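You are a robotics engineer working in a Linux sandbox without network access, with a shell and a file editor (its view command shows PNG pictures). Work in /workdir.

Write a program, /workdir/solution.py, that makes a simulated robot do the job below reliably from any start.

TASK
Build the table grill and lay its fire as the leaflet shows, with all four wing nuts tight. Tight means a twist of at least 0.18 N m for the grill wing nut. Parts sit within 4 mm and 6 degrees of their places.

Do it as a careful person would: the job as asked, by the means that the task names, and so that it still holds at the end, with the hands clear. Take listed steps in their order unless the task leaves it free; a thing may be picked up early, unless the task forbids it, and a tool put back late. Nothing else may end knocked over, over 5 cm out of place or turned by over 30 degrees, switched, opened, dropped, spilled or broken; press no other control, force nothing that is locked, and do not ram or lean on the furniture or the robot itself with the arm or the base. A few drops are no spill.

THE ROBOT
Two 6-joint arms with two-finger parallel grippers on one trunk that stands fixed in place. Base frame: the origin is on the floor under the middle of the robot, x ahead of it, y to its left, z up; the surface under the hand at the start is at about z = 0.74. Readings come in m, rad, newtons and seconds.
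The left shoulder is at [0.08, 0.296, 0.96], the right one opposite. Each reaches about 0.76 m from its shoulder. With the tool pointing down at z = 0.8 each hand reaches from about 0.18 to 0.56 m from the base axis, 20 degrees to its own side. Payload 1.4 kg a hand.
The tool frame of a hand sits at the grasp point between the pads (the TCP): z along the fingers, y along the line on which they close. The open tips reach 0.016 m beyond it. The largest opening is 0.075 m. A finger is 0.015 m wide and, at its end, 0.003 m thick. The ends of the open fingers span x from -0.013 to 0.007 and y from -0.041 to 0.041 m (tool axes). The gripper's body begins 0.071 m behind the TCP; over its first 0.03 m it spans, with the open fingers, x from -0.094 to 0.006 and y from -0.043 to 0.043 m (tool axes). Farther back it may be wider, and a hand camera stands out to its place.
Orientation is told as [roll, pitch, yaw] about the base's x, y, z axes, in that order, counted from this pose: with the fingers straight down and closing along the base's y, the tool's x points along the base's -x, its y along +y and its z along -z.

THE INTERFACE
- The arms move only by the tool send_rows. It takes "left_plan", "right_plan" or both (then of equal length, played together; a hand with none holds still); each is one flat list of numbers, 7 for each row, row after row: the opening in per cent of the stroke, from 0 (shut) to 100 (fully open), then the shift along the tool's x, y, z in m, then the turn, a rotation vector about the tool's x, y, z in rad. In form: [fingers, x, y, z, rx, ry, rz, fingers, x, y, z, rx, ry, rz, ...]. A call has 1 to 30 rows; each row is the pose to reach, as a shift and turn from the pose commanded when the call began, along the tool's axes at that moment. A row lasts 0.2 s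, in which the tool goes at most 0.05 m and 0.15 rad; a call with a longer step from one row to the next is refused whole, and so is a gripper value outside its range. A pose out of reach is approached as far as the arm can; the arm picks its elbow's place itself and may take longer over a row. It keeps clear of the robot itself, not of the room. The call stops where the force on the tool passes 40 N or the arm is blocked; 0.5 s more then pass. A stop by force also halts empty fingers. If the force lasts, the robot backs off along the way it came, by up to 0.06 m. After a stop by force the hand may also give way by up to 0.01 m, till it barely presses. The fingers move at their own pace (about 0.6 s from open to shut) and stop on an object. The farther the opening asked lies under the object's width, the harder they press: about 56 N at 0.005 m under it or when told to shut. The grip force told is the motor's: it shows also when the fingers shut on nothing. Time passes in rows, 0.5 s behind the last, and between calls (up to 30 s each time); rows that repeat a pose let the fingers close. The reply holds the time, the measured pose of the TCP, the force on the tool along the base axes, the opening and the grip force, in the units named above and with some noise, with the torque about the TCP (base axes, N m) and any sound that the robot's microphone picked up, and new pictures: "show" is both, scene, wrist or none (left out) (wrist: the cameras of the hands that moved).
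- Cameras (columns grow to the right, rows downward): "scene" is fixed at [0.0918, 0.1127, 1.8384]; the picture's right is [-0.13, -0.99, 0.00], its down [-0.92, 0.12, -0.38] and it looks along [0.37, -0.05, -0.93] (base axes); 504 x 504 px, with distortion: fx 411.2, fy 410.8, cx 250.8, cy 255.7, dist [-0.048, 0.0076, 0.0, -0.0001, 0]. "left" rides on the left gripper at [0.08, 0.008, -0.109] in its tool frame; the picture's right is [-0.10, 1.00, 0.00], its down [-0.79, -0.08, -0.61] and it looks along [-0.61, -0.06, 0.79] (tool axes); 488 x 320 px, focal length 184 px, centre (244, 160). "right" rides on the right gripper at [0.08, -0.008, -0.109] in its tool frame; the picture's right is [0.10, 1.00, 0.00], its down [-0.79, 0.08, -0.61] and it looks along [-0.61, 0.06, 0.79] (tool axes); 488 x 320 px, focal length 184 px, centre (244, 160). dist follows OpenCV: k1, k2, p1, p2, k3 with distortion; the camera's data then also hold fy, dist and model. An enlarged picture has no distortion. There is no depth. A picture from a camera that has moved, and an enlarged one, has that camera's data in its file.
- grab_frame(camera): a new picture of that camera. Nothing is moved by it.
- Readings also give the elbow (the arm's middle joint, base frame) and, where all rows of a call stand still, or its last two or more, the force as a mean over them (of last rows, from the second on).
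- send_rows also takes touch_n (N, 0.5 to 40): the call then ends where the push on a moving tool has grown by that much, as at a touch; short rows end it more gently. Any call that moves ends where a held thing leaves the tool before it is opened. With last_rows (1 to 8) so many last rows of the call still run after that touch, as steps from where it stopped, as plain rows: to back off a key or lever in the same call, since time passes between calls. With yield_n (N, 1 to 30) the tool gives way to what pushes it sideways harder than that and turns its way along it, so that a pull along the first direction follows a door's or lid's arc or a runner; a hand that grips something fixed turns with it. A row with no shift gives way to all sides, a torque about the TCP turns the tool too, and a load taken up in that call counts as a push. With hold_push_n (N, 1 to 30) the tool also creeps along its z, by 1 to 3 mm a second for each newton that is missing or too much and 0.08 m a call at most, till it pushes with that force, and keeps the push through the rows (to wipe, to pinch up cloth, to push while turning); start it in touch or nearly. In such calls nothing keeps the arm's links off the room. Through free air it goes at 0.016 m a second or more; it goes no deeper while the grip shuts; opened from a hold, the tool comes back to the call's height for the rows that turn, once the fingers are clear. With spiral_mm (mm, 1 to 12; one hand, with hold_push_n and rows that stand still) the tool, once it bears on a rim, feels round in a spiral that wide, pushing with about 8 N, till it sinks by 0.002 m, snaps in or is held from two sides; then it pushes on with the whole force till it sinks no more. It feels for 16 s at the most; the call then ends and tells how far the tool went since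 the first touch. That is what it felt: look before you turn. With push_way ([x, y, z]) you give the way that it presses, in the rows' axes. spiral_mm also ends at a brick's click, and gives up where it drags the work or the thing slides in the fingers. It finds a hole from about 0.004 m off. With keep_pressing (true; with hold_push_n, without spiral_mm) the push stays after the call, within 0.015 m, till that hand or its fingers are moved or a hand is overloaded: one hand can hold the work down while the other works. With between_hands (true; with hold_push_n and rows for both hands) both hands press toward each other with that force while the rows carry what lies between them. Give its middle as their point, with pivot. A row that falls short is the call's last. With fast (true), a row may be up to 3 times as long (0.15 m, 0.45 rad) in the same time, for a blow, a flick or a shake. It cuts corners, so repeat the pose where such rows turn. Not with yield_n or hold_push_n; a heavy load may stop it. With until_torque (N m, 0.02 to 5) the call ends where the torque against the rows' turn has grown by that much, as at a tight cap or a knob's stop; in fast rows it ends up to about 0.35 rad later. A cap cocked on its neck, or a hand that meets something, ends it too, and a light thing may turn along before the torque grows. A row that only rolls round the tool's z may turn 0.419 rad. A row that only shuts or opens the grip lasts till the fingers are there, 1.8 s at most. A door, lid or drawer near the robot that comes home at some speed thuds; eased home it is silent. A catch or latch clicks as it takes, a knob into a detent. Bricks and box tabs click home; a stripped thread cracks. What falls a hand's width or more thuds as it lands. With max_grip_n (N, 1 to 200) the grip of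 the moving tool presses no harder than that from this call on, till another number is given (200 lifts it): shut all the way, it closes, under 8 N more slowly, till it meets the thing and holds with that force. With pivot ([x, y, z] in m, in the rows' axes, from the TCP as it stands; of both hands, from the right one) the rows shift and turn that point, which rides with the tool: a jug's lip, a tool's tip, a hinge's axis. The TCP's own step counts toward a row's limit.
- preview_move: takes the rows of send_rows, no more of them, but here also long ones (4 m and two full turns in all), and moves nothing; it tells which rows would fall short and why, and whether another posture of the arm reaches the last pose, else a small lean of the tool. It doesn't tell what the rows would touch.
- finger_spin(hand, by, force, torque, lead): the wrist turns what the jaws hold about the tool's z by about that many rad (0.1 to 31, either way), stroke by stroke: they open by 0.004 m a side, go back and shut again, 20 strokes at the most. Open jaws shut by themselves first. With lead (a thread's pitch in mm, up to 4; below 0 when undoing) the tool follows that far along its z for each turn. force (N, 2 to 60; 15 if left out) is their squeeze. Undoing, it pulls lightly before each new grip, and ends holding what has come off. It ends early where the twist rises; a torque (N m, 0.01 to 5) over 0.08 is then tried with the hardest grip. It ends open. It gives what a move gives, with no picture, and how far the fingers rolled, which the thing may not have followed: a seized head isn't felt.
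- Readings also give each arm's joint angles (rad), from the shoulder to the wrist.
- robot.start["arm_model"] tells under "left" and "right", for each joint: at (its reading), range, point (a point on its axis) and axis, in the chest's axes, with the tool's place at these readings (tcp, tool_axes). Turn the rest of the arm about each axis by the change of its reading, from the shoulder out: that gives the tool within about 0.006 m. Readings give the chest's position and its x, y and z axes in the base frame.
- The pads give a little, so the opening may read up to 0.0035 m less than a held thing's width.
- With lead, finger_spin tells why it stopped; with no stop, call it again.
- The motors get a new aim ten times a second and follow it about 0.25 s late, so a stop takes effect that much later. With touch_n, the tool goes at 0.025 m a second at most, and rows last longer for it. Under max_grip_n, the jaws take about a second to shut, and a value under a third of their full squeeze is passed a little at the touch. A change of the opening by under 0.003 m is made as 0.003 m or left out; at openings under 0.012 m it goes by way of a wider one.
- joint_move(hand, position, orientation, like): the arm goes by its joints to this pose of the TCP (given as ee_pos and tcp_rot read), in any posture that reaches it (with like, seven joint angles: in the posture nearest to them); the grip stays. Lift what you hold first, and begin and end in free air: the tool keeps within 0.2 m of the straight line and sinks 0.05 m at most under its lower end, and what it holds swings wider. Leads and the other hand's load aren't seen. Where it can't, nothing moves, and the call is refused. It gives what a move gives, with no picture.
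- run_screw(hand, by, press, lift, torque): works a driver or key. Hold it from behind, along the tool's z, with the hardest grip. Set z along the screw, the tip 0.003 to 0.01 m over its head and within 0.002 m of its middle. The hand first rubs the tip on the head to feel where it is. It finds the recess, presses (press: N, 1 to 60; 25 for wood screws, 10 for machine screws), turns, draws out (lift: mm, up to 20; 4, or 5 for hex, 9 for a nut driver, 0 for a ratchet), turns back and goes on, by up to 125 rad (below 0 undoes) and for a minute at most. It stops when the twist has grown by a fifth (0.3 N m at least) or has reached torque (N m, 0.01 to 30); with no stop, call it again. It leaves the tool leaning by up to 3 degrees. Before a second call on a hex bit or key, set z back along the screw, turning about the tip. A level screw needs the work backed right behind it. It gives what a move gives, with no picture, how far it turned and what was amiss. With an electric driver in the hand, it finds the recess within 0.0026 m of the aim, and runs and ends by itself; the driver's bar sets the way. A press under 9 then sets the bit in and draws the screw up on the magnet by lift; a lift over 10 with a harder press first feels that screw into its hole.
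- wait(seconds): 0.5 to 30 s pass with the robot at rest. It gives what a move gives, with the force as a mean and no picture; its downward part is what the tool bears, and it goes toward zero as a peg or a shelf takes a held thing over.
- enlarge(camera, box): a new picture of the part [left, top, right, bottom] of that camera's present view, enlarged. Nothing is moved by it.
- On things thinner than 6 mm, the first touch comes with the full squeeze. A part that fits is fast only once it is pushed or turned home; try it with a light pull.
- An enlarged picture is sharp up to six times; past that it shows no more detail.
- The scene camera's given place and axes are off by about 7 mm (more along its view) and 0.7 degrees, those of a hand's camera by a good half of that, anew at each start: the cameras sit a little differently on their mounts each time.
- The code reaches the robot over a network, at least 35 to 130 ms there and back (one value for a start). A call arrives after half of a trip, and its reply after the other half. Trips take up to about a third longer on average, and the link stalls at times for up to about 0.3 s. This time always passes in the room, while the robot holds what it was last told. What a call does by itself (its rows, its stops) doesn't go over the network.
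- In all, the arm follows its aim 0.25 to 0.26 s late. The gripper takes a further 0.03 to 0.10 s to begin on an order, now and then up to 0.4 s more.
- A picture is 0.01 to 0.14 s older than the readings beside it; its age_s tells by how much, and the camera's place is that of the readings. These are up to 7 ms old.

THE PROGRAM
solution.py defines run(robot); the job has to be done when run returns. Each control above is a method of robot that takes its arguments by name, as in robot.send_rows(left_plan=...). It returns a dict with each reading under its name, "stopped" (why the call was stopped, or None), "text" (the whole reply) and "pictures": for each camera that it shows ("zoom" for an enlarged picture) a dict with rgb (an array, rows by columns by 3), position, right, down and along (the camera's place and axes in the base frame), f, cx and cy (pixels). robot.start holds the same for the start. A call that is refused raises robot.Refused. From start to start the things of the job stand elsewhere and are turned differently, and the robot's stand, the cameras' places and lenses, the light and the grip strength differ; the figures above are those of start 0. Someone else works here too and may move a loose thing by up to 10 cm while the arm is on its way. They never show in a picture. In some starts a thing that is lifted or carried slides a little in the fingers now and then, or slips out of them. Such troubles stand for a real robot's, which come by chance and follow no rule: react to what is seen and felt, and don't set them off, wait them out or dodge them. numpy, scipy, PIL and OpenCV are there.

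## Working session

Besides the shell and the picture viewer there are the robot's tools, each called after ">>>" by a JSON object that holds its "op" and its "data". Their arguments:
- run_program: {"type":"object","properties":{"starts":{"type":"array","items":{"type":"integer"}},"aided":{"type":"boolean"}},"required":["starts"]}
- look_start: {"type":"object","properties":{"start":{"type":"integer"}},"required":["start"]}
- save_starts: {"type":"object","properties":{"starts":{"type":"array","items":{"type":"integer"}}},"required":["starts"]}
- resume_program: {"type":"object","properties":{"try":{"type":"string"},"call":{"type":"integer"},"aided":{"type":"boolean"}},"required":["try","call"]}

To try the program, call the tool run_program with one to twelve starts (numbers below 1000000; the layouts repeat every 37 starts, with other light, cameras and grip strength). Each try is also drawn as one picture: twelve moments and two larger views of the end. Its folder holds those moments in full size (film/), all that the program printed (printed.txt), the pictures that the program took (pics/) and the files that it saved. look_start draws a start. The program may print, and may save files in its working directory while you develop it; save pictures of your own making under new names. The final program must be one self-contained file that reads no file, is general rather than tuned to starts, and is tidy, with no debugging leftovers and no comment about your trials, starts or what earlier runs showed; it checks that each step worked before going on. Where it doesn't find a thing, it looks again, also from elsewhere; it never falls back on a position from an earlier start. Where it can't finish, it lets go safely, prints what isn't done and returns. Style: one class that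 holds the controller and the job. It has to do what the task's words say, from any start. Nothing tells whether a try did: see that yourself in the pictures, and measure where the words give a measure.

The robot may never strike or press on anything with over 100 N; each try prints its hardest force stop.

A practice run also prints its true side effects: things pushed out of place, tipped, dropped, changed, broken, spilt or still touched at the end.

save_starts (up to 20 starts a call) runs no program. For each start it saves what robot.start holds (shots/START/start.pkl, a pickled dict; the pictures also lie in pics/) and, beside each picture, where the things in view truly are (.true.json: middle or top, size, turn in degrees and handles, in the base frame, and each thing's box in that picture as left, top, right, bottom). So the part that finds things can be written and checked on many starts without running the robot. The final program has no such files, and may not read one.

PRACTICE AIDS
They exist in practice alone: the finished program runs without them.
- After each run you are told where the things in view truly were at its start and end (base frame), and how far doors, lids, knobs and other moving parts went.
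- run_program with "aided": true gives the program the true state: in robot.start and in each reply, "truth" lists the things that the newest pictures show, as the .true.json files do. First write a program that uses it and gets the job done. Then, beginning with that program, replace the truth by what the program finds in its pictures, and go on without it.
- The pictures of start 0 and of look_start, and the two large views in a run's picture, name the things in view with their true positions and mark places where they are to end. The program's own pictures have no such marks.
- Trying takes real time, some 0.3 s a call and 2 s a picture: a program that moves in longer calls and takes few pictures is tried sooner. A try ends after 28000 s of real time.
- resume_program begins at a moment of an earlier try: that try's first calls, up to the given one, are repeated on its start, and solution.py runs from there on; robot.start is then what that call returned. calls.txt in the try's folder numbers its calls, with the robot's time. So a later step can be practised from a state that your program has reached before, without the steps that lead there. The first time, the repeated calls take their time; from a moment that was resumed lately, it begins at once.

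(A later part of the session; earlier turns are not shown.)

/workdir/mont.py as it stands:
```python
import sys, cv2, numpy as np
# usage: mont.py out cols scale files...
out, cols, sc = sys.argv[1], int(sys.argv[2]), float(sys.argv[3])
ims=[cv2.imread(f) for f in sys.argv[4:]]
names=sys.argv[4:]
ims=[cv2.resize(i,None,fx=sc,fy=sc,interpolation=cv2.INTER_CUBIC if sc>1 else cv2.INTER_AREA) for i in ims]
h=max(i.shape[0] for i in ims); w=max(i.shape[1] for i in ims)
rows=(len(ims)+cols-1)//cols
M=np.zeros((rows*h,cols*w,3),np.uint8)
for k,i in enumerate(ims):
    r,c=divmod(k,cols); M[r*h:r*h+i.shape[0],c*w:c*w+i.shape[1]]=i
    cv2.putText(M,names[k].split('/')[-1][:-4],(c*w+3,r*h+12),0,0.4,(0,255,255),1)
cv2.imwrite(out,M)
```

View /workdir/v/a.png

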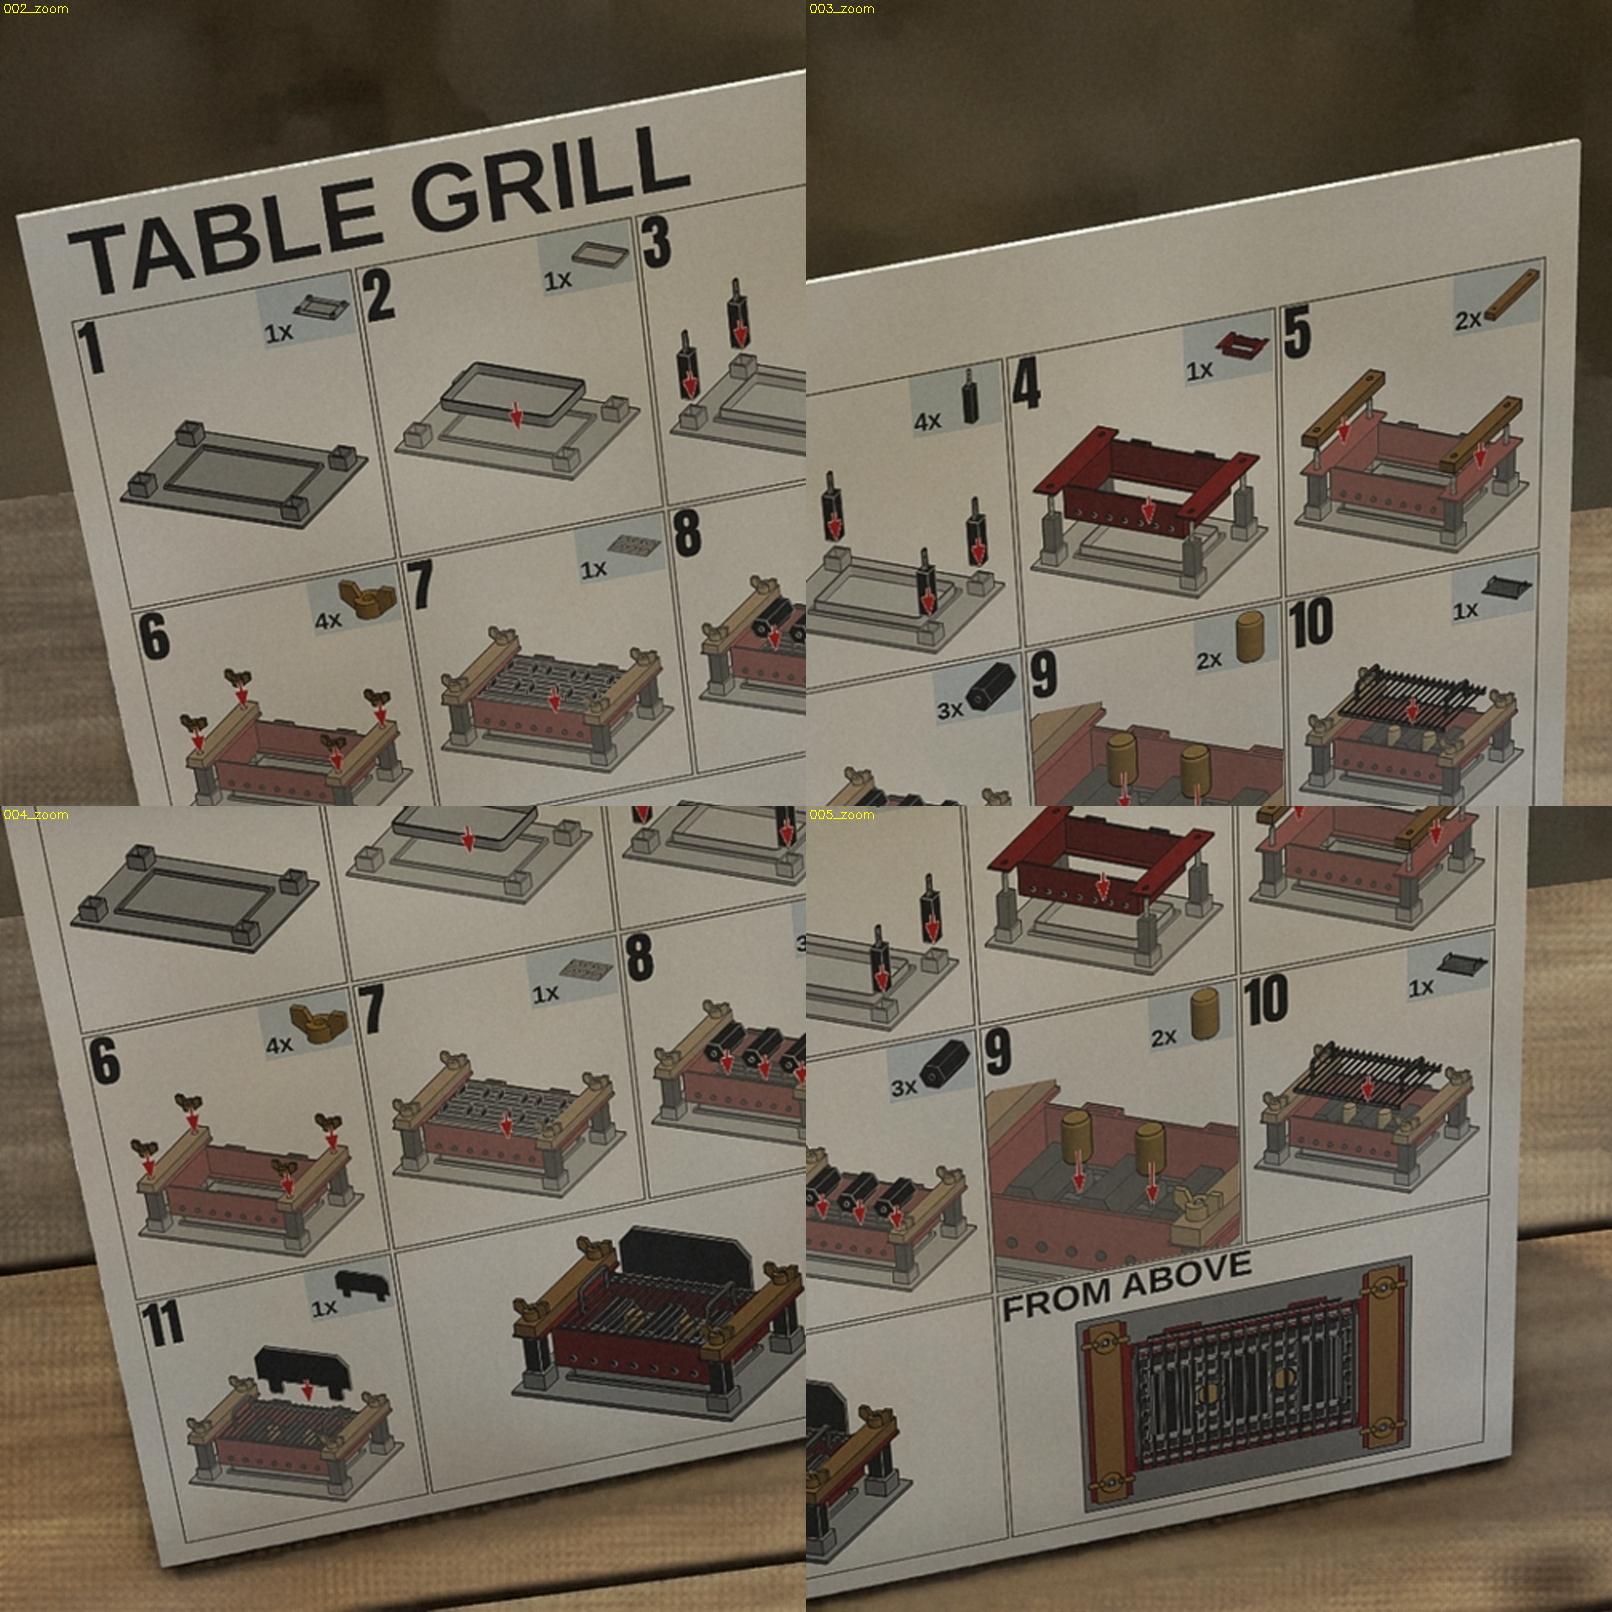

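View /workdir/v/b.png

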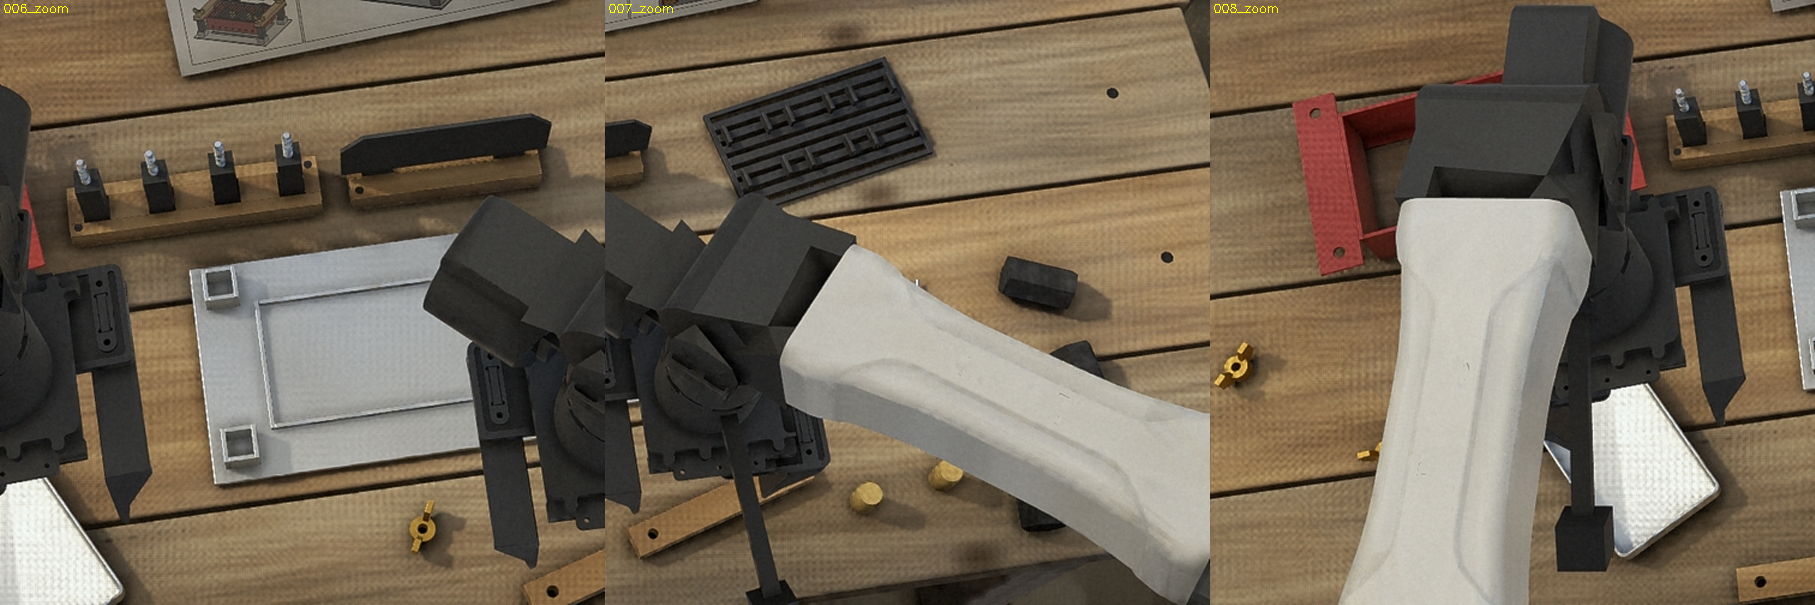

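View /workdir/runs/001_start0/film.png

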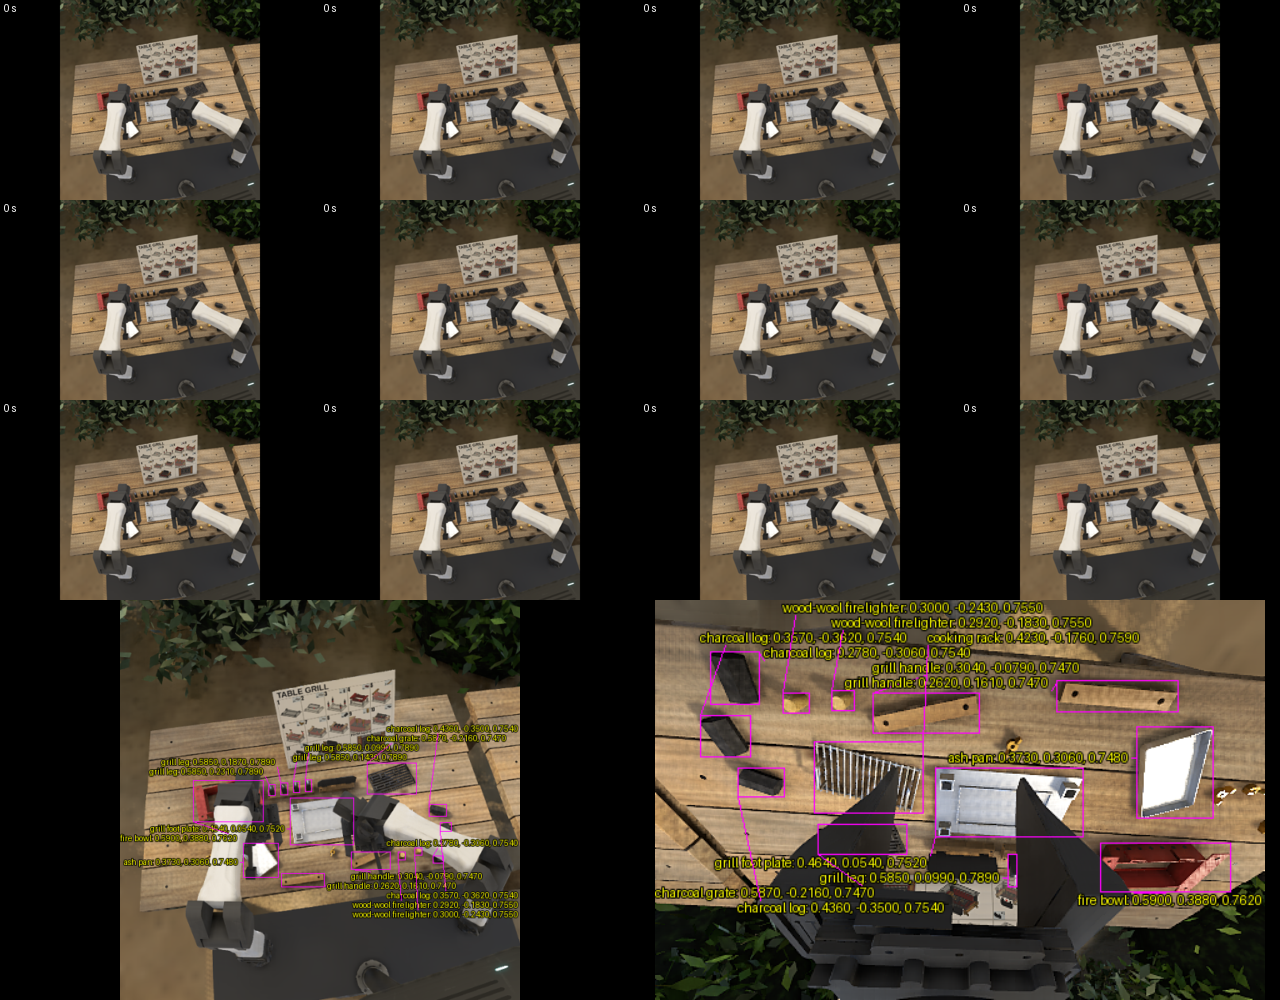

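```bash
cd /workdir; python3 mont.py v/a.png 4 0.95 shots/{0,1,2,3,4,5,6,7,8,9,10,11}/pics/000_scene.png; python3 - <<'E'
import json,pickle
for s in range(12):
    st=pickle.load(open(f'shots/{s}/start.pkl','rb'))
    print(s,st['left_ee_pos'],st['right_ee_pos'],st['chest position'],st['chest axes'][0],st['pictures']['scene']['position'], st['pictures']['left']['f'], st['pictures']['scene']['f'])
    T={}
    for c in('scene','left','right'):
        for t in json.load(open(f'shots/{s}/pics/000_{c}.true.json'))['things']:
            T[(t['name'],tuple(t['centre']))]=t
    print('   ','; '.join(f"{k[0].split()[-1]} {k[1][0]:.3f},{k[1][1]:.3f},{k[1][2]:.3f} {t['yaw']:.0f}" for k,t in T.items()))
print({k[0]:t['size'] for k,t in T.items()})
print(st['pictures']['left'].keys(), st['pictures']['scene'].keys())
E
```

```text
0 [0.3134, 0.2454, 1.0079] [0.2724, -0.0332, 0.9568] [0.0002, 0.0, 0.9602] [1.0, -0.0004, 0.0] [0.0918 0.1127 1.8384] 183.6 411.2
    plate 0.464,0.054,0.752 90; pan 0.373,0.306,0.748 -151; leg 0.585,0.231,0.789 -90; leg 0.585,0.187,0.789 -90; leg 0.585,0.143,0.789 -90; leg 0.585,0.099,0.789 -90; bowl 0.590,0.388,0.762 98; handle 0.304,-0.079,0.747 16; handle 0.262,0.161,0.747 0; grate 0.587,-0.216,0.747 -79; log 0.278,-0.306,0.754 -96; log 0.357,-0.362,0.754 96; log 0.436,-0.350,0.754 157; firelighter 0.292,-0.183,0.755 140; firelighter 0.300,-0.243,0.755 -170; rack 0.423,-0.176,0.759 -103
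1 [0.2292, 0.4982, 1.0148] [0.2704, -0.0311, 0.9831] [0.0001, -0.0001, 0.96] [1.0, -0.0004, 0.0] [0.1824 0.1747 1.8876] 183.6 416.9
    plate 0.400,0.121,0.752 -93; pan 0.297,0.546,0.748 -108; leg 0.535,0.281,0.789 -90; leg 0.535,0.237,0.789 -90; leg 0.535,0.193,0.789 -90; leg 0.535,0.149,0.789 -90; bowl 0.529,0.493,0.762 64; handle 0.273,0.197,0.747 -15; handle 0.237,0.009,0.747 -13; grate 0.524,-0.173,0.747 168; log 0.210,-0.299,0.754 27; log 0.293,-0.278,0.754 97; log 0.610,-0.303,0.754 -61; firelighter 0.267,-0.126,0.755 -56; firelighter 0.291,-0.003,0.755 -77; rack 0.356,-0.120,0.759 -98
2 [0.2875, 0.5661, 0.9586] [0.3584, -0.4783, 0.9542] [-0.0, 0.0, 0.9601] [1.0, -0.0004, 0.0] [ 0.1471 -0.1327  1.8605] 183.6 407.3
    plate 0.476,0.143,0.752 -89; pan 0.392,0.428,0.748 93; leg 0.585,0.281,0.789 -90; leg 0.585,0.237,0.789 -90; leg 0.585,0.193,0.789 -90; leg 0.585,0.149,0.789 -90; bowl 0.587,0.440,0.762 9; handle 0.326,0.220,0.747 2; handle 0.303,-0.040,0.747 -1; grate 0.618,-0.157,0.747 180; log 0.340,-0.338,0.754 -3; log 0.533,-0.373,0.754 56; log 0.542,-0.066,0.754 4; firelighter 0.263,-0.113,0.755 -107; firelighter 0.429,-0.296,0.755 -71; rack 0.415,-0.163,0.759 119
3 [0.2872, 0.171, 1.0272] [0.2725, -0.4481, 0.9927] [-0.0001, -0.0001, 0.96] [1.0, -0.0004, 0.0] [ 0.1629 -0.273   1.8772] 183.6 471.9
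    plate 0.364,0.094,0.752 -93; pan 0.343,0.347,0.748 -96; leg 0.535,0.181,0.789 -90; leg 0.535,0.137,0.789 -90; leg 0.535,0.093,0.789 -90; leg 0.535,0.049,0.789 -90; bowl 0.553,0.405,0.762 -38; handle 0.227,0.080,0.747 8; handle 0.228,-0.177,0.747 -13; grate 0.372,-0.442,0.747 172; log 0.483,-0.161,0.754 -85; log 0.241,-0.353,0.754 155; log 0.512,-0.412,0.754 -158; firelighter 0.588,-0.313,0.755 151; firelighter 0.249,-0.061,0.755 86; rack 0.362,-0.151,0.759 104
4 [0.3109, 0.2456, 0.9548] [0.2686, -0.063, 0.9929] [-0.0, -0.0, 0.9599] [1.0, -0.0004, 0.0] [ 0.109  -0.0517  1.8555] 183.6 509.9
    plate 0.411,0.110,0.752 -90; pan 0.364,0.473,0.748 -92; leg 0.535,0.281,0.789 -90; leg 0.535,0.237,0.789 -90; leg 0.535,0.193,0.789 -90; leg 0.535,0.149,0.789 -90; bowl 0.557,0.487,0.762 -156; handle 0.266,0.238,0.747 -178; handle 0.215,0.004,0.747 -4; grate 0.511,-0.129,0.747 81; log 0.235,-0.247,0.754 25; log 0.576,-0.290,0.754 58; log 0.392,-0.257,0.754 30; firelighter 0.264,-0.054,0.755 154; firelighter 0.285,-0.326,0.755 31; rack 0.367,-0.111,0.759 -92
5 [0.2975, 0.1564, 0.988] [0.3506, -0.1813, 0.9571] [0.0, 0.0001, 0.96] [1.0, -0.0004, 0.0] [ 0.1296 -0.9119  1.2172] 183.6 447.3
    plate 0.331,0.032,0.752 91; pan 0.260,0.323,0.748 -91; leg 0.485,0.181,0.789 -90; leg 0.485,0.137,0.789 -90; leg 0.485,0.093,0.789 -90; leg 0.485,0.049,0.789 -90; bowl 0.491,0.354,0.762 107; handle 0.184,0.093,0.747 9; handle 0.194,-0.103,0.747 -18; grate 0.604,-0.309,0.747 -162; log 0.228,-0.289,0.754 -149; log 0.514,-0.181,0.754 -23; log 0.277,-0.427,0.754 -144; firelighter 0.342,-0.458,0.755 -150; firelighter 0.448,-0.152,0.755 179; rack 0.363,-0.248,0.759 -82
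6 [0.2908, 0.1658, 0.9858] [0.3222, -0.0929, 0.9565] [-0.0001, -0.0002, 0.96] [1.0, -0.0004, 0.0] [ 0.2159 -0.2047  1.8963] 183.6 505.5
    plate 0.509,0.073,0.752 -89; pan 0.483,0.395,0.748 -172; leg 0.635,0.231,0.789 -90; leg 0.635,0.187,0.789 -90; leg 0.635,0.143,0.789 -90; leg 0.635,0.099,0.789 -90; bowl 0.714,0.438,0.762 20; handle 0.413,0.226,0.747 -89; handle 0.374,0.040,0.747 0; grate 0.596,-0.209,0.747 86; log 0.361,-0.347,0.754 -94; log 0.669,-0.333,0.754 112; log 0.339,-0.252,0.754 -31; firelighter 0.521,-0.364,0.755 -179; firelighter 0.327,-0.016,0.755 34; rack 0.458,-0.202,0.759 -97
7 [0.2865, 0.4227, 0.9524] [0.3224, -0.2256, 0.9562] [-0.0002, -0.0001, 0.9598] [1.0, -0.0004, 0.0] [ 0.1318 -0.2769  1.8961] 183.6 403.7
    plate 0.443,-0.034,0.752 110; pan 0.334,0.330,0.748 -90; leg 0.585,0.131,0.789 -90; leg 0.585,0.087,0.789 -90; leg 0.585,0.043,0.789 -90; leg 0.585,-0.001,0.789 -90; bowl 0.604,0.380,0.762 -125; handle 0.275,0.048,0.747 -6; handle 0.287,-0.147,0.747 173; grate 0.693,-0.326,0.747 -180; log 0.350,-0.309,0.754 -179; log 0.556,-0.443,0.754 23; log 0.331,-0.456,0.754 97; firelighter 0.365,-0.510,0.755 72; firelighter 0.531,-0.373,0.755 95; rack 0.441,-0.269,0.759 -86
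8 [0.2676, 0.4566, 1.0008] [0.3073, -0.1298, 0.9567] [0.0001, -0.0, 0.9599] [1.0, -0.0004, 0.0] [ 0.2452 -0.1338  1.9243] 183.6 418.4
    plate 0.491,0.065,0.752 -98; pan 0.378,0.516,0.748 -111; leg 0.635,0.181,0.789 -90; leg 0.635,0.137,0.789 -90; leg 0.635,0.093,0.789 -90; leg 0.635,0.049,0.789 -90; bowl 0.547,0.343,0.762 -94; handle 0.326,-0.107,0.747 9; handle 0.464,-0.118,0.747 94; grate 0.657,-0.250,0.747 -117; log 0.335,-0.415,0.754 76; log 0.578,-0.393,0.754 -43; log 0.411,-0.411,0.754 -172; firelighter 0.321,-0.310,0.755 145; firelighter 0.496,-0.368,0.755 125; rack 0.418,-0.252,0.759 92
9 [0.324, 0.3134, 0.9947] [0.3054, -0.3787, 0.9743] [0.0, -0.0, 0.9601] [1.0, -0.0004, 0.0] [0.0739 0.0126 1.8354] 183.6 383.6
    plate 0.415,0.140,0.752 -99; pan 0.325,0.500,0.748 96; leg 0.535,0.281,0.789 -90; leg 0.535,0.237,0.789 -90; leg 0.535,0.193,0.789 -90; leg 0.535,0.149,0.789 -90; bowl 0.507,0.472,0.762 -97; handle 0.257,0.372,0.747 -95; handle 0.215,0.003,0.747 -166; grate 0.581,-0.139,0.747 100; log 0.540,-0.261,0.754 -90; log 0.289,-0.271,0.754 -42; log 0.606,0.039,0.754 -64; firelighter 0.233,0.116,0.755 176; firelighter 0.391,-0.266,0.755 -103; rack 0.358,-0.104,0.759 -43
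10 [0.2659, 0.4588, 0.9541] [0.359, -0.1662, 0.9558] [0.0, -0.0001, 0.9603] [1.0, -0.0004, 0.0] [ 0.3061 -0.1786  1.9002] 183.6 406.5
    plate 0.511,0.014,0.752 -89; pan 0.403,0.351,0.748 -97; leg 0.635,0.181,0.789 -90; leg 0.635,0.137,0.789 -90; leg 0.635,0.093,0.789 -90; leg 0.635,0.049,0.789 -90; bowl 0.659,0.378,0.762 161; handle 0.378,0.011,0.747 -165; handle 0.307,-0.156,0.747 -6; grate 0.662,-0.258,0.747 -111; log 0.345,-0.488,0.754 77; log 0.538,-0.390,0.754 -100; log 0.567,-0.473,0.754 -146; firelighter 0.352,-0.305,0.755 -46; firelighter 0.472,-0.450,0.755 -62; rack 0.488,-0.225,0.759 -63
11 [0.2881, 0.4172, 0.9544] [0.3108, -0.2355, 0.9891] [-0.0001, 0.0, 0.96] [1.0, -0.0004, 0.0] [ 0.1411 -0.1333  1.8855] 183.6 387.5
    plate 0.403,-0.028,0.752 -88; pan 0.339,0.346,0.748 -89; leg 0.535,0.131,0.789 -90; leg 0.535,0.087,0.789 -90; leg 0.535,0.043,0.789 -90; leg 0.535,-0.001,0.789 -90; bowl 0.511,0.340,0.762 70; handle 0.273,-0.074,0.747 -12; handle 0.250,-0.271,0.747 150; grate 0.477,-0.314,0.747 -91; log 0.314,-0.460,0.754 123; log 0.430,-0.528,0.754 140; log 0.637,-0.457,0.754 18; firelighter 0.264,0.071,0.755 58; firelighter 0.558,-0.289,0.755 170; rack 0.365,-0.265,0.759 -90
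{'grill foot plate': [0.24, 0.15, 0.024], 'ash pan': [0.15, 0.08, 0.016], 'grill leg': [0.016, 0.016, 0.09], 'fire bowl': [0.23, 0.136, 0.045], 'grill handle': [0.022, 0.14, 0.014], 'charcoal grate': [0.16, 0.091, 0.015], 'charcoal log': [0.032, 0.05, 0.028], 'wood-wool firelighter': [0.018, 0.018, 0.03], 'cooking rack': [0.16, 0.099, 0.037]}
dict_keys(['position', 'right', 'down', 'along', 'f', 'cx', 'cy', 'age_s', 'rgb']) dict_keys(['position', 'right', 'down', 'along', 'f', 'cx', 'cy', 'fy', 'dist', 'model', 'age_s', 'rgb'])
```

View /workdir/v/a.png

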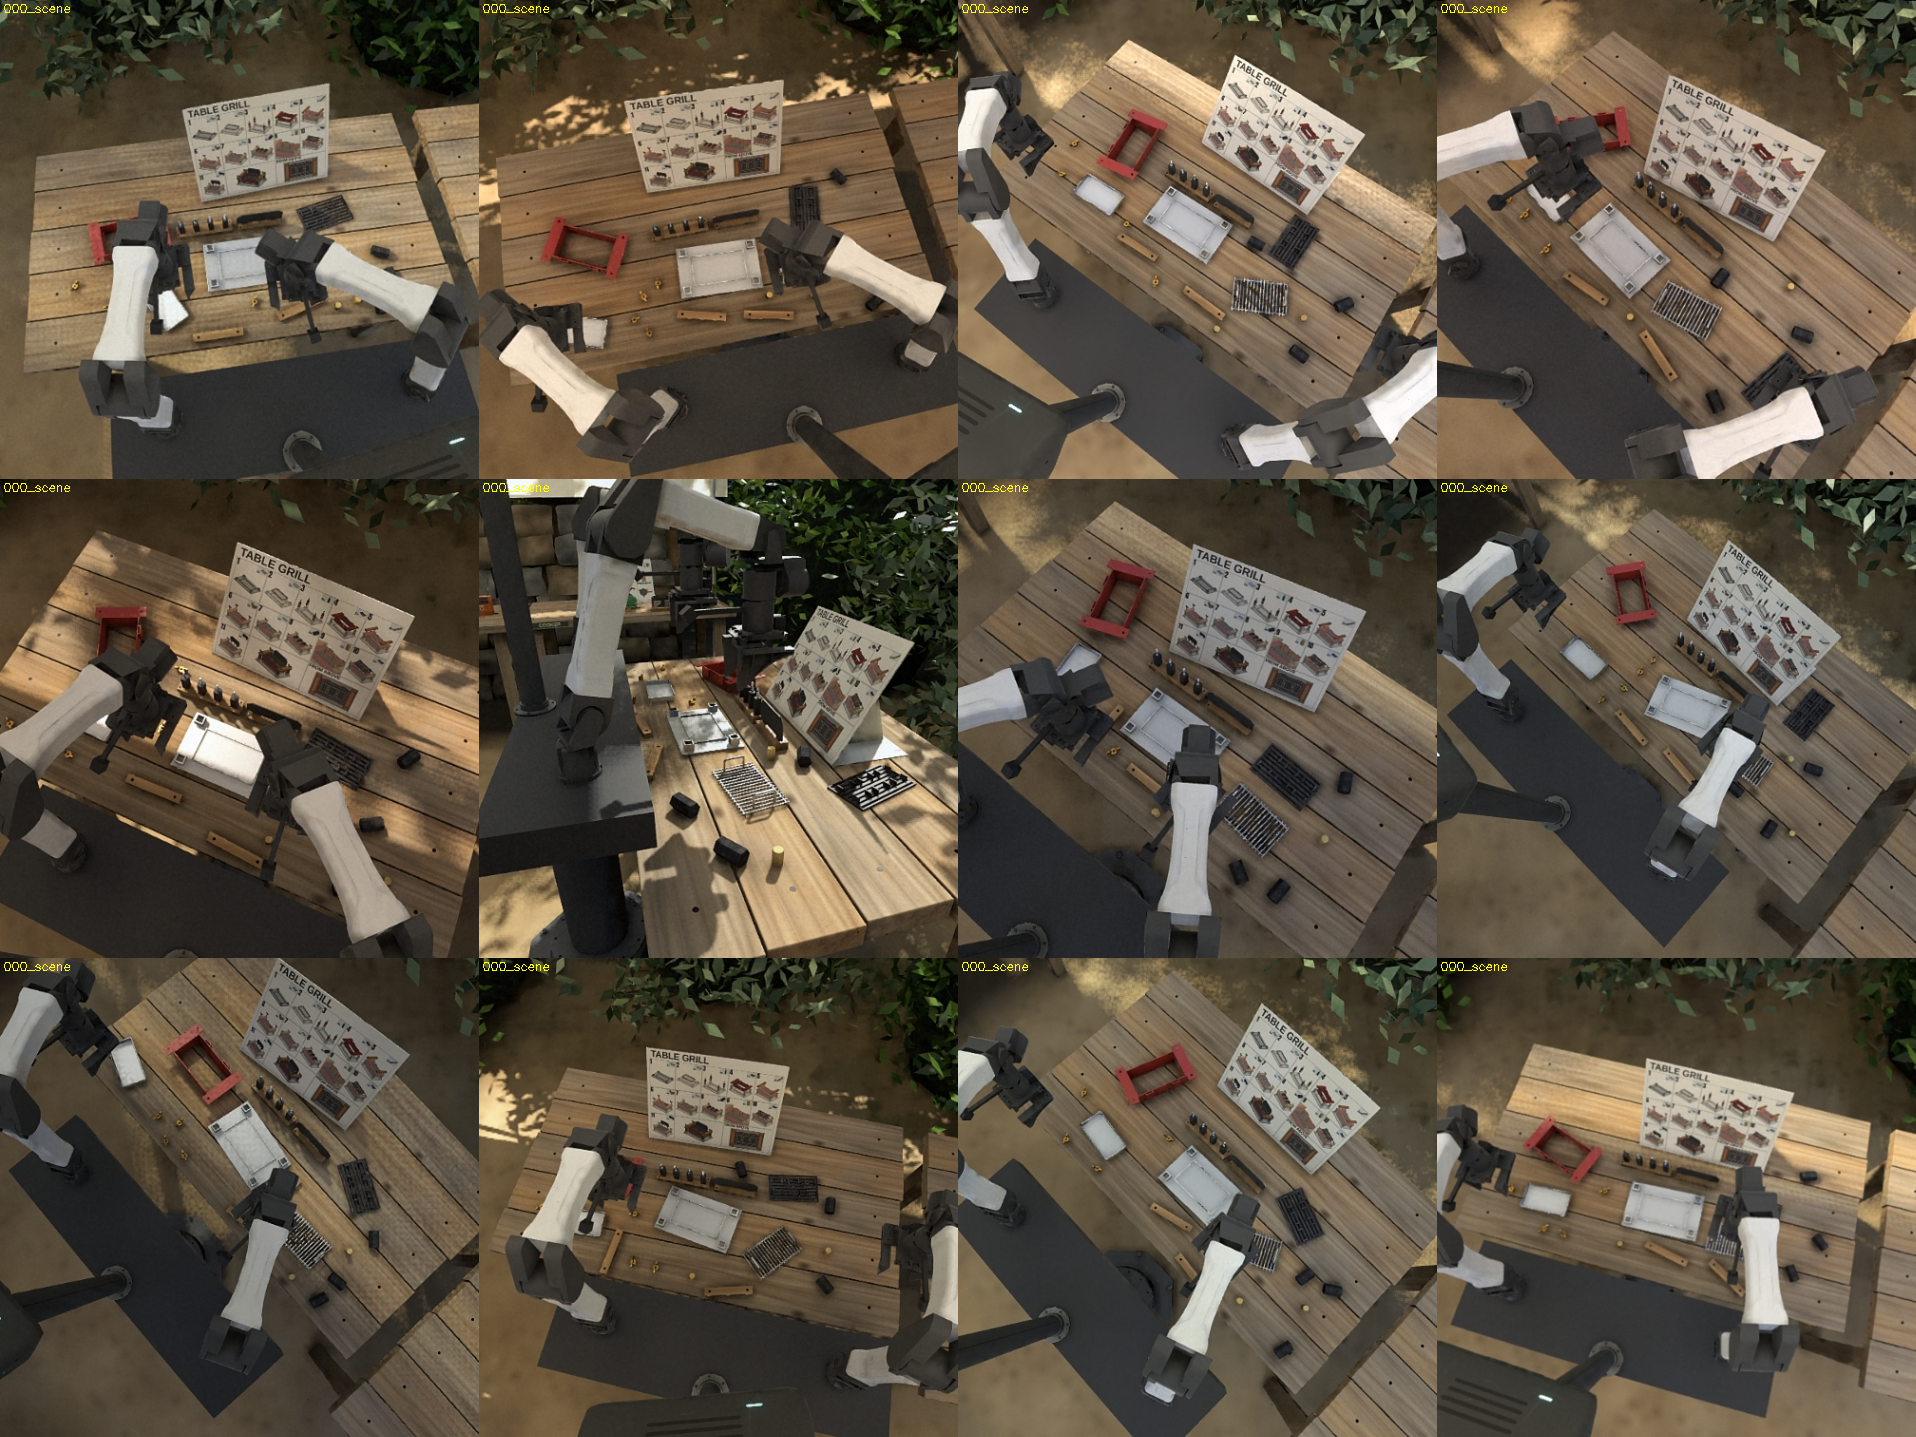

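```bash
cd /workdir; cat > dev.py <<'E'
import numpy as np, cv2, pickle, time
from scipy.spatial.transform import Rotation as Rot
R0=np.diag([-1.,1,-1])
def rpy(r,p,y): return Rot.from_euler('xyz',[r,p,y]).as_matrix()@R0
class Dev:
    def __init__(s,robot):
        s.r=robot; s.st=robot.start; s.log=[('start',{},s.strip(robot.start))]
        s.g={h:min(100,100*s.st[h+'_grip_width']/0.075) for h in('left','right')}
        s.cmd={h:s.pose(h) for h in('left','right')}
    def strip(s,d):
        d=dict(d); d['pictures']={k:{a:b for a,b in v.items() if a!='rgb'} for k,v in d.get('pictures',{}).items()}; return d
    def call(s,name,**k):
        t=time.time()
        r=getattr(s.r,name)(**k)
        if 'left_ee_pos' in r: s.st=r
        x=s.strip(r); x['wall']=time.time()-t
        s.log.append((name,k,x)); return r
    def pose(s,h): return np.array(s.st[h+'_ee_pos']), rpy(*s.st[h+'_tcp_rot'])
    def rel(s,h,dp,dR=np.eye(3),g=None,speed=0.04,hold=0,**k):
        p,R=s.cmd[h]
        if g is not None: s.g[h]=g
        t=R.T@dp; w=Rot.from_matrix(R.T@dR@R).as_rotvec()
        n=int(max(1,np.ceil(np.linalg.norm(t)/speed),np.ceil(np.linalg.norm(w)/0.13)))
        rows=[[s.g[h],*(t*min(i,n)/n),*(w*min(i,n)/n)] for i in range(1,n+1+hold)]
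        r=s.call('send_rows',**{h+'_plan':[float(v) for v in np.ravel(rows)]},**k)
        s.cmd[h]=(p+dp,dR@R)
        if r['stopped']: print('STOP',r['stopped']); s.cmd[h]=s.pose(h)
        return r
    def go(s,h,p,R,it=1,**k):
        for i in range(it):
            q,Q=s.pose(h); r=s.rel(h,np.array(p)-q,R@Q.T,**k)
        return r
    def zoom(s,cam,box): return s.call('enlarge',camera=cam,box=[int(v) for v in box])['pictures']['zoom']
    def grab(s,cam): return s.call('grab_frame',camera=cam)['pictures'][cam]
    def save(s): pickle.dump(s.log,open('log.pkl','wb'))
def proj(c,P):
    d=np.atleast_2d(P)-c['position']; z=d@c['along']
    return np.c_[c['cx']+c['f']*(d@c['right'])/z,c['cy']+c['f']*(d@c['down'])/z]
E
cat > solution.py <<'E'
import sys; sys.path.insert(0,'/workdir')
from dev import *
import os
def run(robot):
    print(os.getcwd())
    d=Dev(robot)
    try:
        r=d.go('left',[0.25,0.62,1.05],rpy(0,0,0.8)); print(r['text'])
        r=d.go('right',[0.25,-0.62,1.05],rpy(0,0,-0.8)); print(r['text'])
        c=d.grab('scene')
        for P in [(0.464,0.054,0.75),(0.373,0.306,0.75),(0.585,0.165,0.78),(0.59,0.388,0.76),(0.587,-0.216,0.75),(0.423,-0.176,0.75),(0.585,-0.02,0.77),(0.3,-0.1,0.75),(0.35,-0.33,0.75),(0.38,0.48,0.75)]:
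            u,v=proj(c,P)[0]; d.zoom('scene',[u-42,v-42,u+42,v+42])
        def look(h,P,z=0.86,yaw=0,half=61):
            R=rpy(0,0,yaw)
            p=np.array([P[0],P[1],z])-R@np.array([0.03,0,0])*1.0
            q,_=d.pose(h)
            d.go(h,[p[0],p[1],0.95],R)
            d.go(h,p,R,it=2)
            c=d.grab(h)
            u,v=proj(c,P)[0]
            d.zoom(h,[max(0,u-2*half),max(0,v-1.3*half),min(488,u+2*half),min(320,v+1.3*half)])
        look('left',(0.464,0.054,0.75))
        look('left',(0.373,0.306,0.75))
        look('left',(0.59,0.388,0.76),z=0.88)
        look('left',(0.585,0.165,0.79),z=0.88)
        d.go('left',[0.4,0.3,1.0],rpy(0,0,0.0))
        d.go('left',[0.25,0.62,1.05],rpy(0,0,0.8))
        look('right',(0.587,-0.216,0.75),z=0.83)
        look('right',(0.423,-0.176,0.75),z=0.84)
        look('right',(0.585,-0.02,0.78),z=0.88)
        look('right',(0.33,0.0,0.75),z=0.80,half=30)
        # small steps
        d.go('right',[0.4,-0.05,0.88],rpy(0,0,0),it=3)
        for ax in range(3):
            for sg in (1,-1):
                for i in range(8):
                    dp=np.zeros(3); dp[ax]=0.001*sg
                    d.rel('right',dp)
                    print(ax,sg,np.round((d.pose('right')[0]-d.cmd['right'][0])*1000,1),d.st['right_ee_pos'],d.st['right_tcp_rot'],d.st['right_contact_force'],d.st['time'])
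    finally: d.save()
E
```

```text
(no output)
```

>>> {"op": "run_program", "data": {"starts": [0], "aided": true}}

```text
start 0: the program crashed; ended at 35 s after 55 calls; force stops 0; side effects: none; picture: runs/003_start0/film.png
truly, at the start (base frame, m): grill foot plate middle [0.464, 0.054, 0.752], turned 90.0 degrees; ash pan middle [0.373, 0.306, 0.748], turned -151.0 degrees; grill leg middle [0.585, 0.231, 0.789], turned -90.0 degrees; grill leg middle [0.585, 0.187, 0.789], turned -90.0 degrees; grill leg middle [0.585, 0.143, 0.789], turned -90.0 degrees; grill leg middle [0.585, 0.099, 0.789], turned -90.0 degrees; fire bowl middle [0.59, 0.388, 0.762], turned 98.0 degrees; grill handle middle [0.304, -0.079, 0.747], turned 16.0 degrees; grill handle middle [0.262, 0.161, 0.747], turned 0.0 degrees; charcoal grate middle [0.587, -0.216, 0.747], turned -79.0 degrees; charcoal log middle [0.278, -0.306, 0.754], turned -96.0 degrees; charcoal log middle [0.357, -0.362, 0.754], turned 96.0 degrees; charcoal log middle [0.436, -0.35, 0.754], turned 157.0 degrees; wood-wool firelighter middle [0.292, -0.183, 0.755], turned 140.0 degrees; wood-wool firelighter middle [0.3, -0.243, 0.755], turned -170.0 degrees; cooking rack middle [0.423, -0.176, 0.759], turned -103.0 degrees
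truly, at the end (base frame, m): grill foot plate middle [0.464, 0.054, 0.752], turned 90.0 degrees; ash pan middle [0.373, 0.306, 0.748], turned -151.0 degrees; grill leg middle [0.585, 0.231, 0.789], turned -90.0 degrees; grill leg middle [0.585, 0.187, 0.789], turned -90.0 degrees; grill leg middle [0.585, 0.143, 0.789], turned -90.0 degrees; grill leg middle [0.585, 0.099, 0.789], turned -90.0 degrees; fire bowl middle [0.59, 0.388, 0.762], turned 98.0 degrees; grill handle middle [0.304, -0.079, 0.747], turned 16.0 degrees; grill handle middle [0.262, 0.161, 0.747], turned 0.0 degrees; charcoal grate middle [0.587, -0.216, 0.747], turned -79.0 degrees; wood-wool firelighter middle [0.292, -0.183, 0.755], turned 140.0 degrees; wood-wool firelighter middle [0.3, -0.243, 0.755], turned -170.0 degrees; cooking rack middle [0.423, -0.176, 0.759], turned -103.0 degrees; wind shield middle [0.584, -0.005, 0.783], turned -90.0 degrees; grill wing nut middle [0.397, 0.415, 0.749], turned 177.0 degrees; grill wing nut middle [0.385, 0.46, 0.749], turned 98.0 degrees
t: [0.0, -0.014, 0.005]
right_contact_force: [-0.1, 0.7, -0.6]
right_ft_torque: [0.01, -0.01, -0.01]
right_grip_width: 0.0751
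right_grip_force: 0.0
right_joint angles: [0.81, 0.372, 0.0, 1.471, 1.288, 1.58, 0.805]
right_elbow: [0.14, -0.2159, 1.2059]
left joints allow a turn about the tool's z of: [1.92, -2.269]
chest position: [0.0002, 0.0, 0.9602]
chest axes: [[1.0, 0.0, 0.0], [0.0, 1.0, 0.0], [0.0, 0.0, 1.0]]
time: 5.1
left_ee_pos: [0.2759, 0.4707, 1.0325]
left_tcp_rot: [0.009, -0.023, 0.484]
left_contact_force: [-3.8, -3.0, -2.6]
left_ft_torque: [0.1, -0.02, 0.01]
left_grip_width: 0.0751
left_grip_force: 0.0
left_joint angles: [-0.641, 0.176, 0.0, 1.419, 1.522, 1.576, -0.159]
left_elbow: [0.1131, 0.3401, 1.2199]
right_ee_pos: [0.2526, -0.5027, 1.0293]
right_tcp_rot: [-0.005, -0.016, -0.647]
right_contact_force: [-2.8, 3.2, -2.2]
right_ft_torque: [-0.06, 0.01, -0.03]
right_grip_width: 0.0751
right_grip_force: 0.0
right_joint angles: [-0.787, 0.199, 0.0, 1.407, 1.52, 1.574, -0.14]
right_elbow: [0.111, -0.3511, 1.2191]
right hand out of reach, approached as far as the arm can: row 13 (row 13: joint 4 at its end (1 is at the shoulder); short by 0.039 m and 0.052 rad)
right joints allow a turn about the tool's z of: [2.269, -1.92]
chest position: [0.0002, 0.0, 0.9602]
chest axes: [[1.0, 0.0, 0.0], [0.0, 1.0, 0.0], [0.0, 0.0, 1.0]]
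Traceback (most recent call last):
  File "solution.py", line 31, in run
    look('right',(0.33,0.0,0.75),z=0.80,half=30)
    ~~~~^^^^^^^^^^^^^^^^^^^^^^^^^^^^^^^^^^^^^^^^
  File "solution.py", line 21, in look
    d.zoom(h,[max(0,u-2*half),max(0,v-1.3*half),min(488,u+2*half),min(320,v+1.3*half)])
    ~~~~~~^^^^^^^^^^^^^^^^^^^^^^^^^^^^^^^^^^^^^^^^^^^^^^^^^^^^^^^^^^^^^^^^^^^^^^^^^^^^^
  File "/workdir/dev.py", line 33, in zoom
    def zoom(s,cam,box): return s.call('enlarge',camera=cam,box=[int(v) for v in box])['pictures']['zoom']
                                ~~~~~~^^^^^^^^^^^^^^^^^^^^^^^^^^^^^^^^^^^^^^^^^^^^^^^^
  File "/workdir/dev.py", line 14, in call
    r=getattr(s.r,name)(**k)
Refused: -91 is not a number from 0 to 320
```

```bash
cd /workdir; ls runs runs/003_start0 runs/003_start0/pics | tr '\n' ' '; cat runs/003_start0/calls.txt | cut -c1-150 | head -60; head -30 runs/003_start0/printed.txt; python3 mont.py v/a.png 4 1 runs/003_start0/pics/0{01,02,03,04,05,06,07,08,09,10,11}_*.png
```

```text
runs: 001_start0 003_start0  runs/003_start0: calls.txt film film.png log.pkl pics printed.txt solution.py  runs/003_start0/pics: 000_left.json 000_left.png 000_right.json 000_right.png 000_scene.json 000_scene.png 004_scene.json 004_scene.png 005_zoom.json 005_zoom.png 006_zoom.json 006_zoom.png 007_zoom.json 007_zoom.png 008_zoom.json 008_zoom.png 009_zoom.json 009_zoom.png 010_zoom.json 010_zoom.png 011_zoom.json 011_zoom.png 012_zoom.json 012_zoom.png 013_zoom.json 013_zoom.png 014_zoom.json 014_zoom.png 019_left.json 019_left.png 020_zoom.json 020_zoom.png 024_left.json 024_left.png 025_zoom.json 025_zoom.png 030_left.json 030_left.png 031_zoom.json 031_zoom.png 035_left.json 035_left.png 036_zoom.json 036_zoom.png 044_right.json 044_right.png 045_zoom.json 045_zoom.png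 049_right.json 049_right.png 050_zoom.json 050_zoom.png 055_right.json 055_right.png 056_zoom.json 056_zoom.png 060_right.json 060_right.png 1 2.0 s send_rows
2 5.1 s send_rows
3 5.2 s grab_frame
4 5.2 s enlarge
5 5.2 s enlarge
6 5.3 s enlarge
7 5.3 s enlarge
8 5.4 s enlarge
9 5.5 s enlarge
10 5.5 s enlarge
11 5.5 s enlarge
12 5.6 s enlarge
13 5.7 s enlarge
14 8.6 s send_rows
15 9.7 s send_rows
16 10.4 s send_rows
17 10.5 s grab_frame
18 10.5 s enlarge
19 12.7 s send_rows
20 13.8 s send_rows
21 14.6 s send_rows
22 14.6 s grab_frame
23 14.7 s enlarge
24 16.0 s send_rows
25 16.8 s send_rows
26 17.5 s send_rows
27 17.6 s grab_frame
28 17.6 s enlarge
29 18.4 s send_rows
30 19.1 s send_rows
31 19.9 s send_rows
32 19.9 s grab_frame
33 20.0 s enlarge
34 21.3 s send_rows
35 23.1 s send_rows
36 25.2 s send_rows
37 26.3 s send_rows
38 27.1 s send_rows
39 27.1 s grab_frame
40 27.1 s enlarge
41 27.9 s send_rows
42 29.3 s send_rows
43 30.2 s send_rows
44 30.2 s grab_frame
45 30.3 s enlarge
46 31.3 s send_rows
47 32.0 s send_rows
48 32.8 s send_rows
49 32.8 s grab_frame
50 32.9 s enlarge
51 33.6 s send_rows
52 34.4 s send_rows
53 35.1 s send_rows
54 35.2 s grab_frame
/workdir/runs/003_start0
time: 2.0
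left_ee_pos: [0.2758, 0.4707, 1.0325]
left_tcp_rot: [0.009, -0.023, 0.484]
left_contact_force: [-3.0, -2.4, -2.2]
left_ft_torque: [0.08, -0.04, 0.01]
left_grip_width: 0.0751
left_grip_force: 0.1
left_joint angles: [-0.641, 0.176, 0.0, 1.419, 1.522, 1.576, -0.159]
left_elbow: [0.1131, 0.3401, 1.2199]
left hand out of reach, approached as far as the arm can: row 7 (row 7: joint 4 at its end (1 is at the shoulder); short by 0.038 m and 0.087 rad)
right_ee_pos: [0.2725, -0.0331, 0.9568]
right_tcp_rot: [0.0, -0.014, 0.005]
right_contact_force: [-0.1, 0.7, -0.6]
right_ft_torque: [0.01, -0.01, -0.01]
right_grip_width: 0.0751
right_grip_force: 0.0
right_joint angles: [0.81, 0.372, 0.0, 1.471, 1.288, 1.58, 0.805]
right_elbow: [0.14, -0.2159, 1.2059]
left joints allow a turn about the tool's z of: [1.92, -2.269]
chest position: [0.0002, 0.0, 0.9602]
chest axes: [[1.0, 0.0, 0.0], [0.0, 1.0, 0.0], [0.0, 0.0, 1.0]]
time: 5.1
left_ee_pos: [0.2759, 0.4707, 1.0325]
left_tcp_rot: [0.009, -0.023, 0.484]
left_contact_force: [-3.8, -3.0, -2.6]
left_ft_torque: [0.1, -0.02, 0.01]
left_grip_width: 0.0751
left_grip_force: 0.0
left_joint angles: [-0.641, 0.176, 0.0, 1.419, 1.522, 1.576, -0.159][ WARN:0@0.011] global loadsave.cpp:275 findDecoder imread_('runs/003_start0/pics/001_*.png'): can't open/read file: check file path/integrity
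[ WARN:0@0.011] global loadsave.cpp:275 findDecoder imread_('runs/003_start0/pics/002_*.png'): can't open/read file: check file path/integrity
[ WARN:0@0.011] global loadsave.cpp:275 findDecoder imread_('runs/003_start0/pics/003_*.png'): can't open/read file: check file path/integrity
Traceback (most recent call last):
  File "/workdir/mont.py", line 6, in <module>
    ims=[cv2.resize(i,None,fx=sc,fy=sc,interpolation=cv2.INTER_CUBIC if sc>1 else cv2.INTER_AREA) for i in ims]
         ~~~~~~~~~~^^^^^^^^^^^^^^^^^^^^^^^^^^^^^^^^^^^^^^^^^^^^^^^^^^^^^^^^^^^^^^^^^^^^^^^^^^^^^^
cv2.error: OpenCV(4.12.0) /io/opencv/modules/imgproc/src/resize.cpp:4208: error: (-215:Assertion failed) !ssize.empty() in function 'resize'
```

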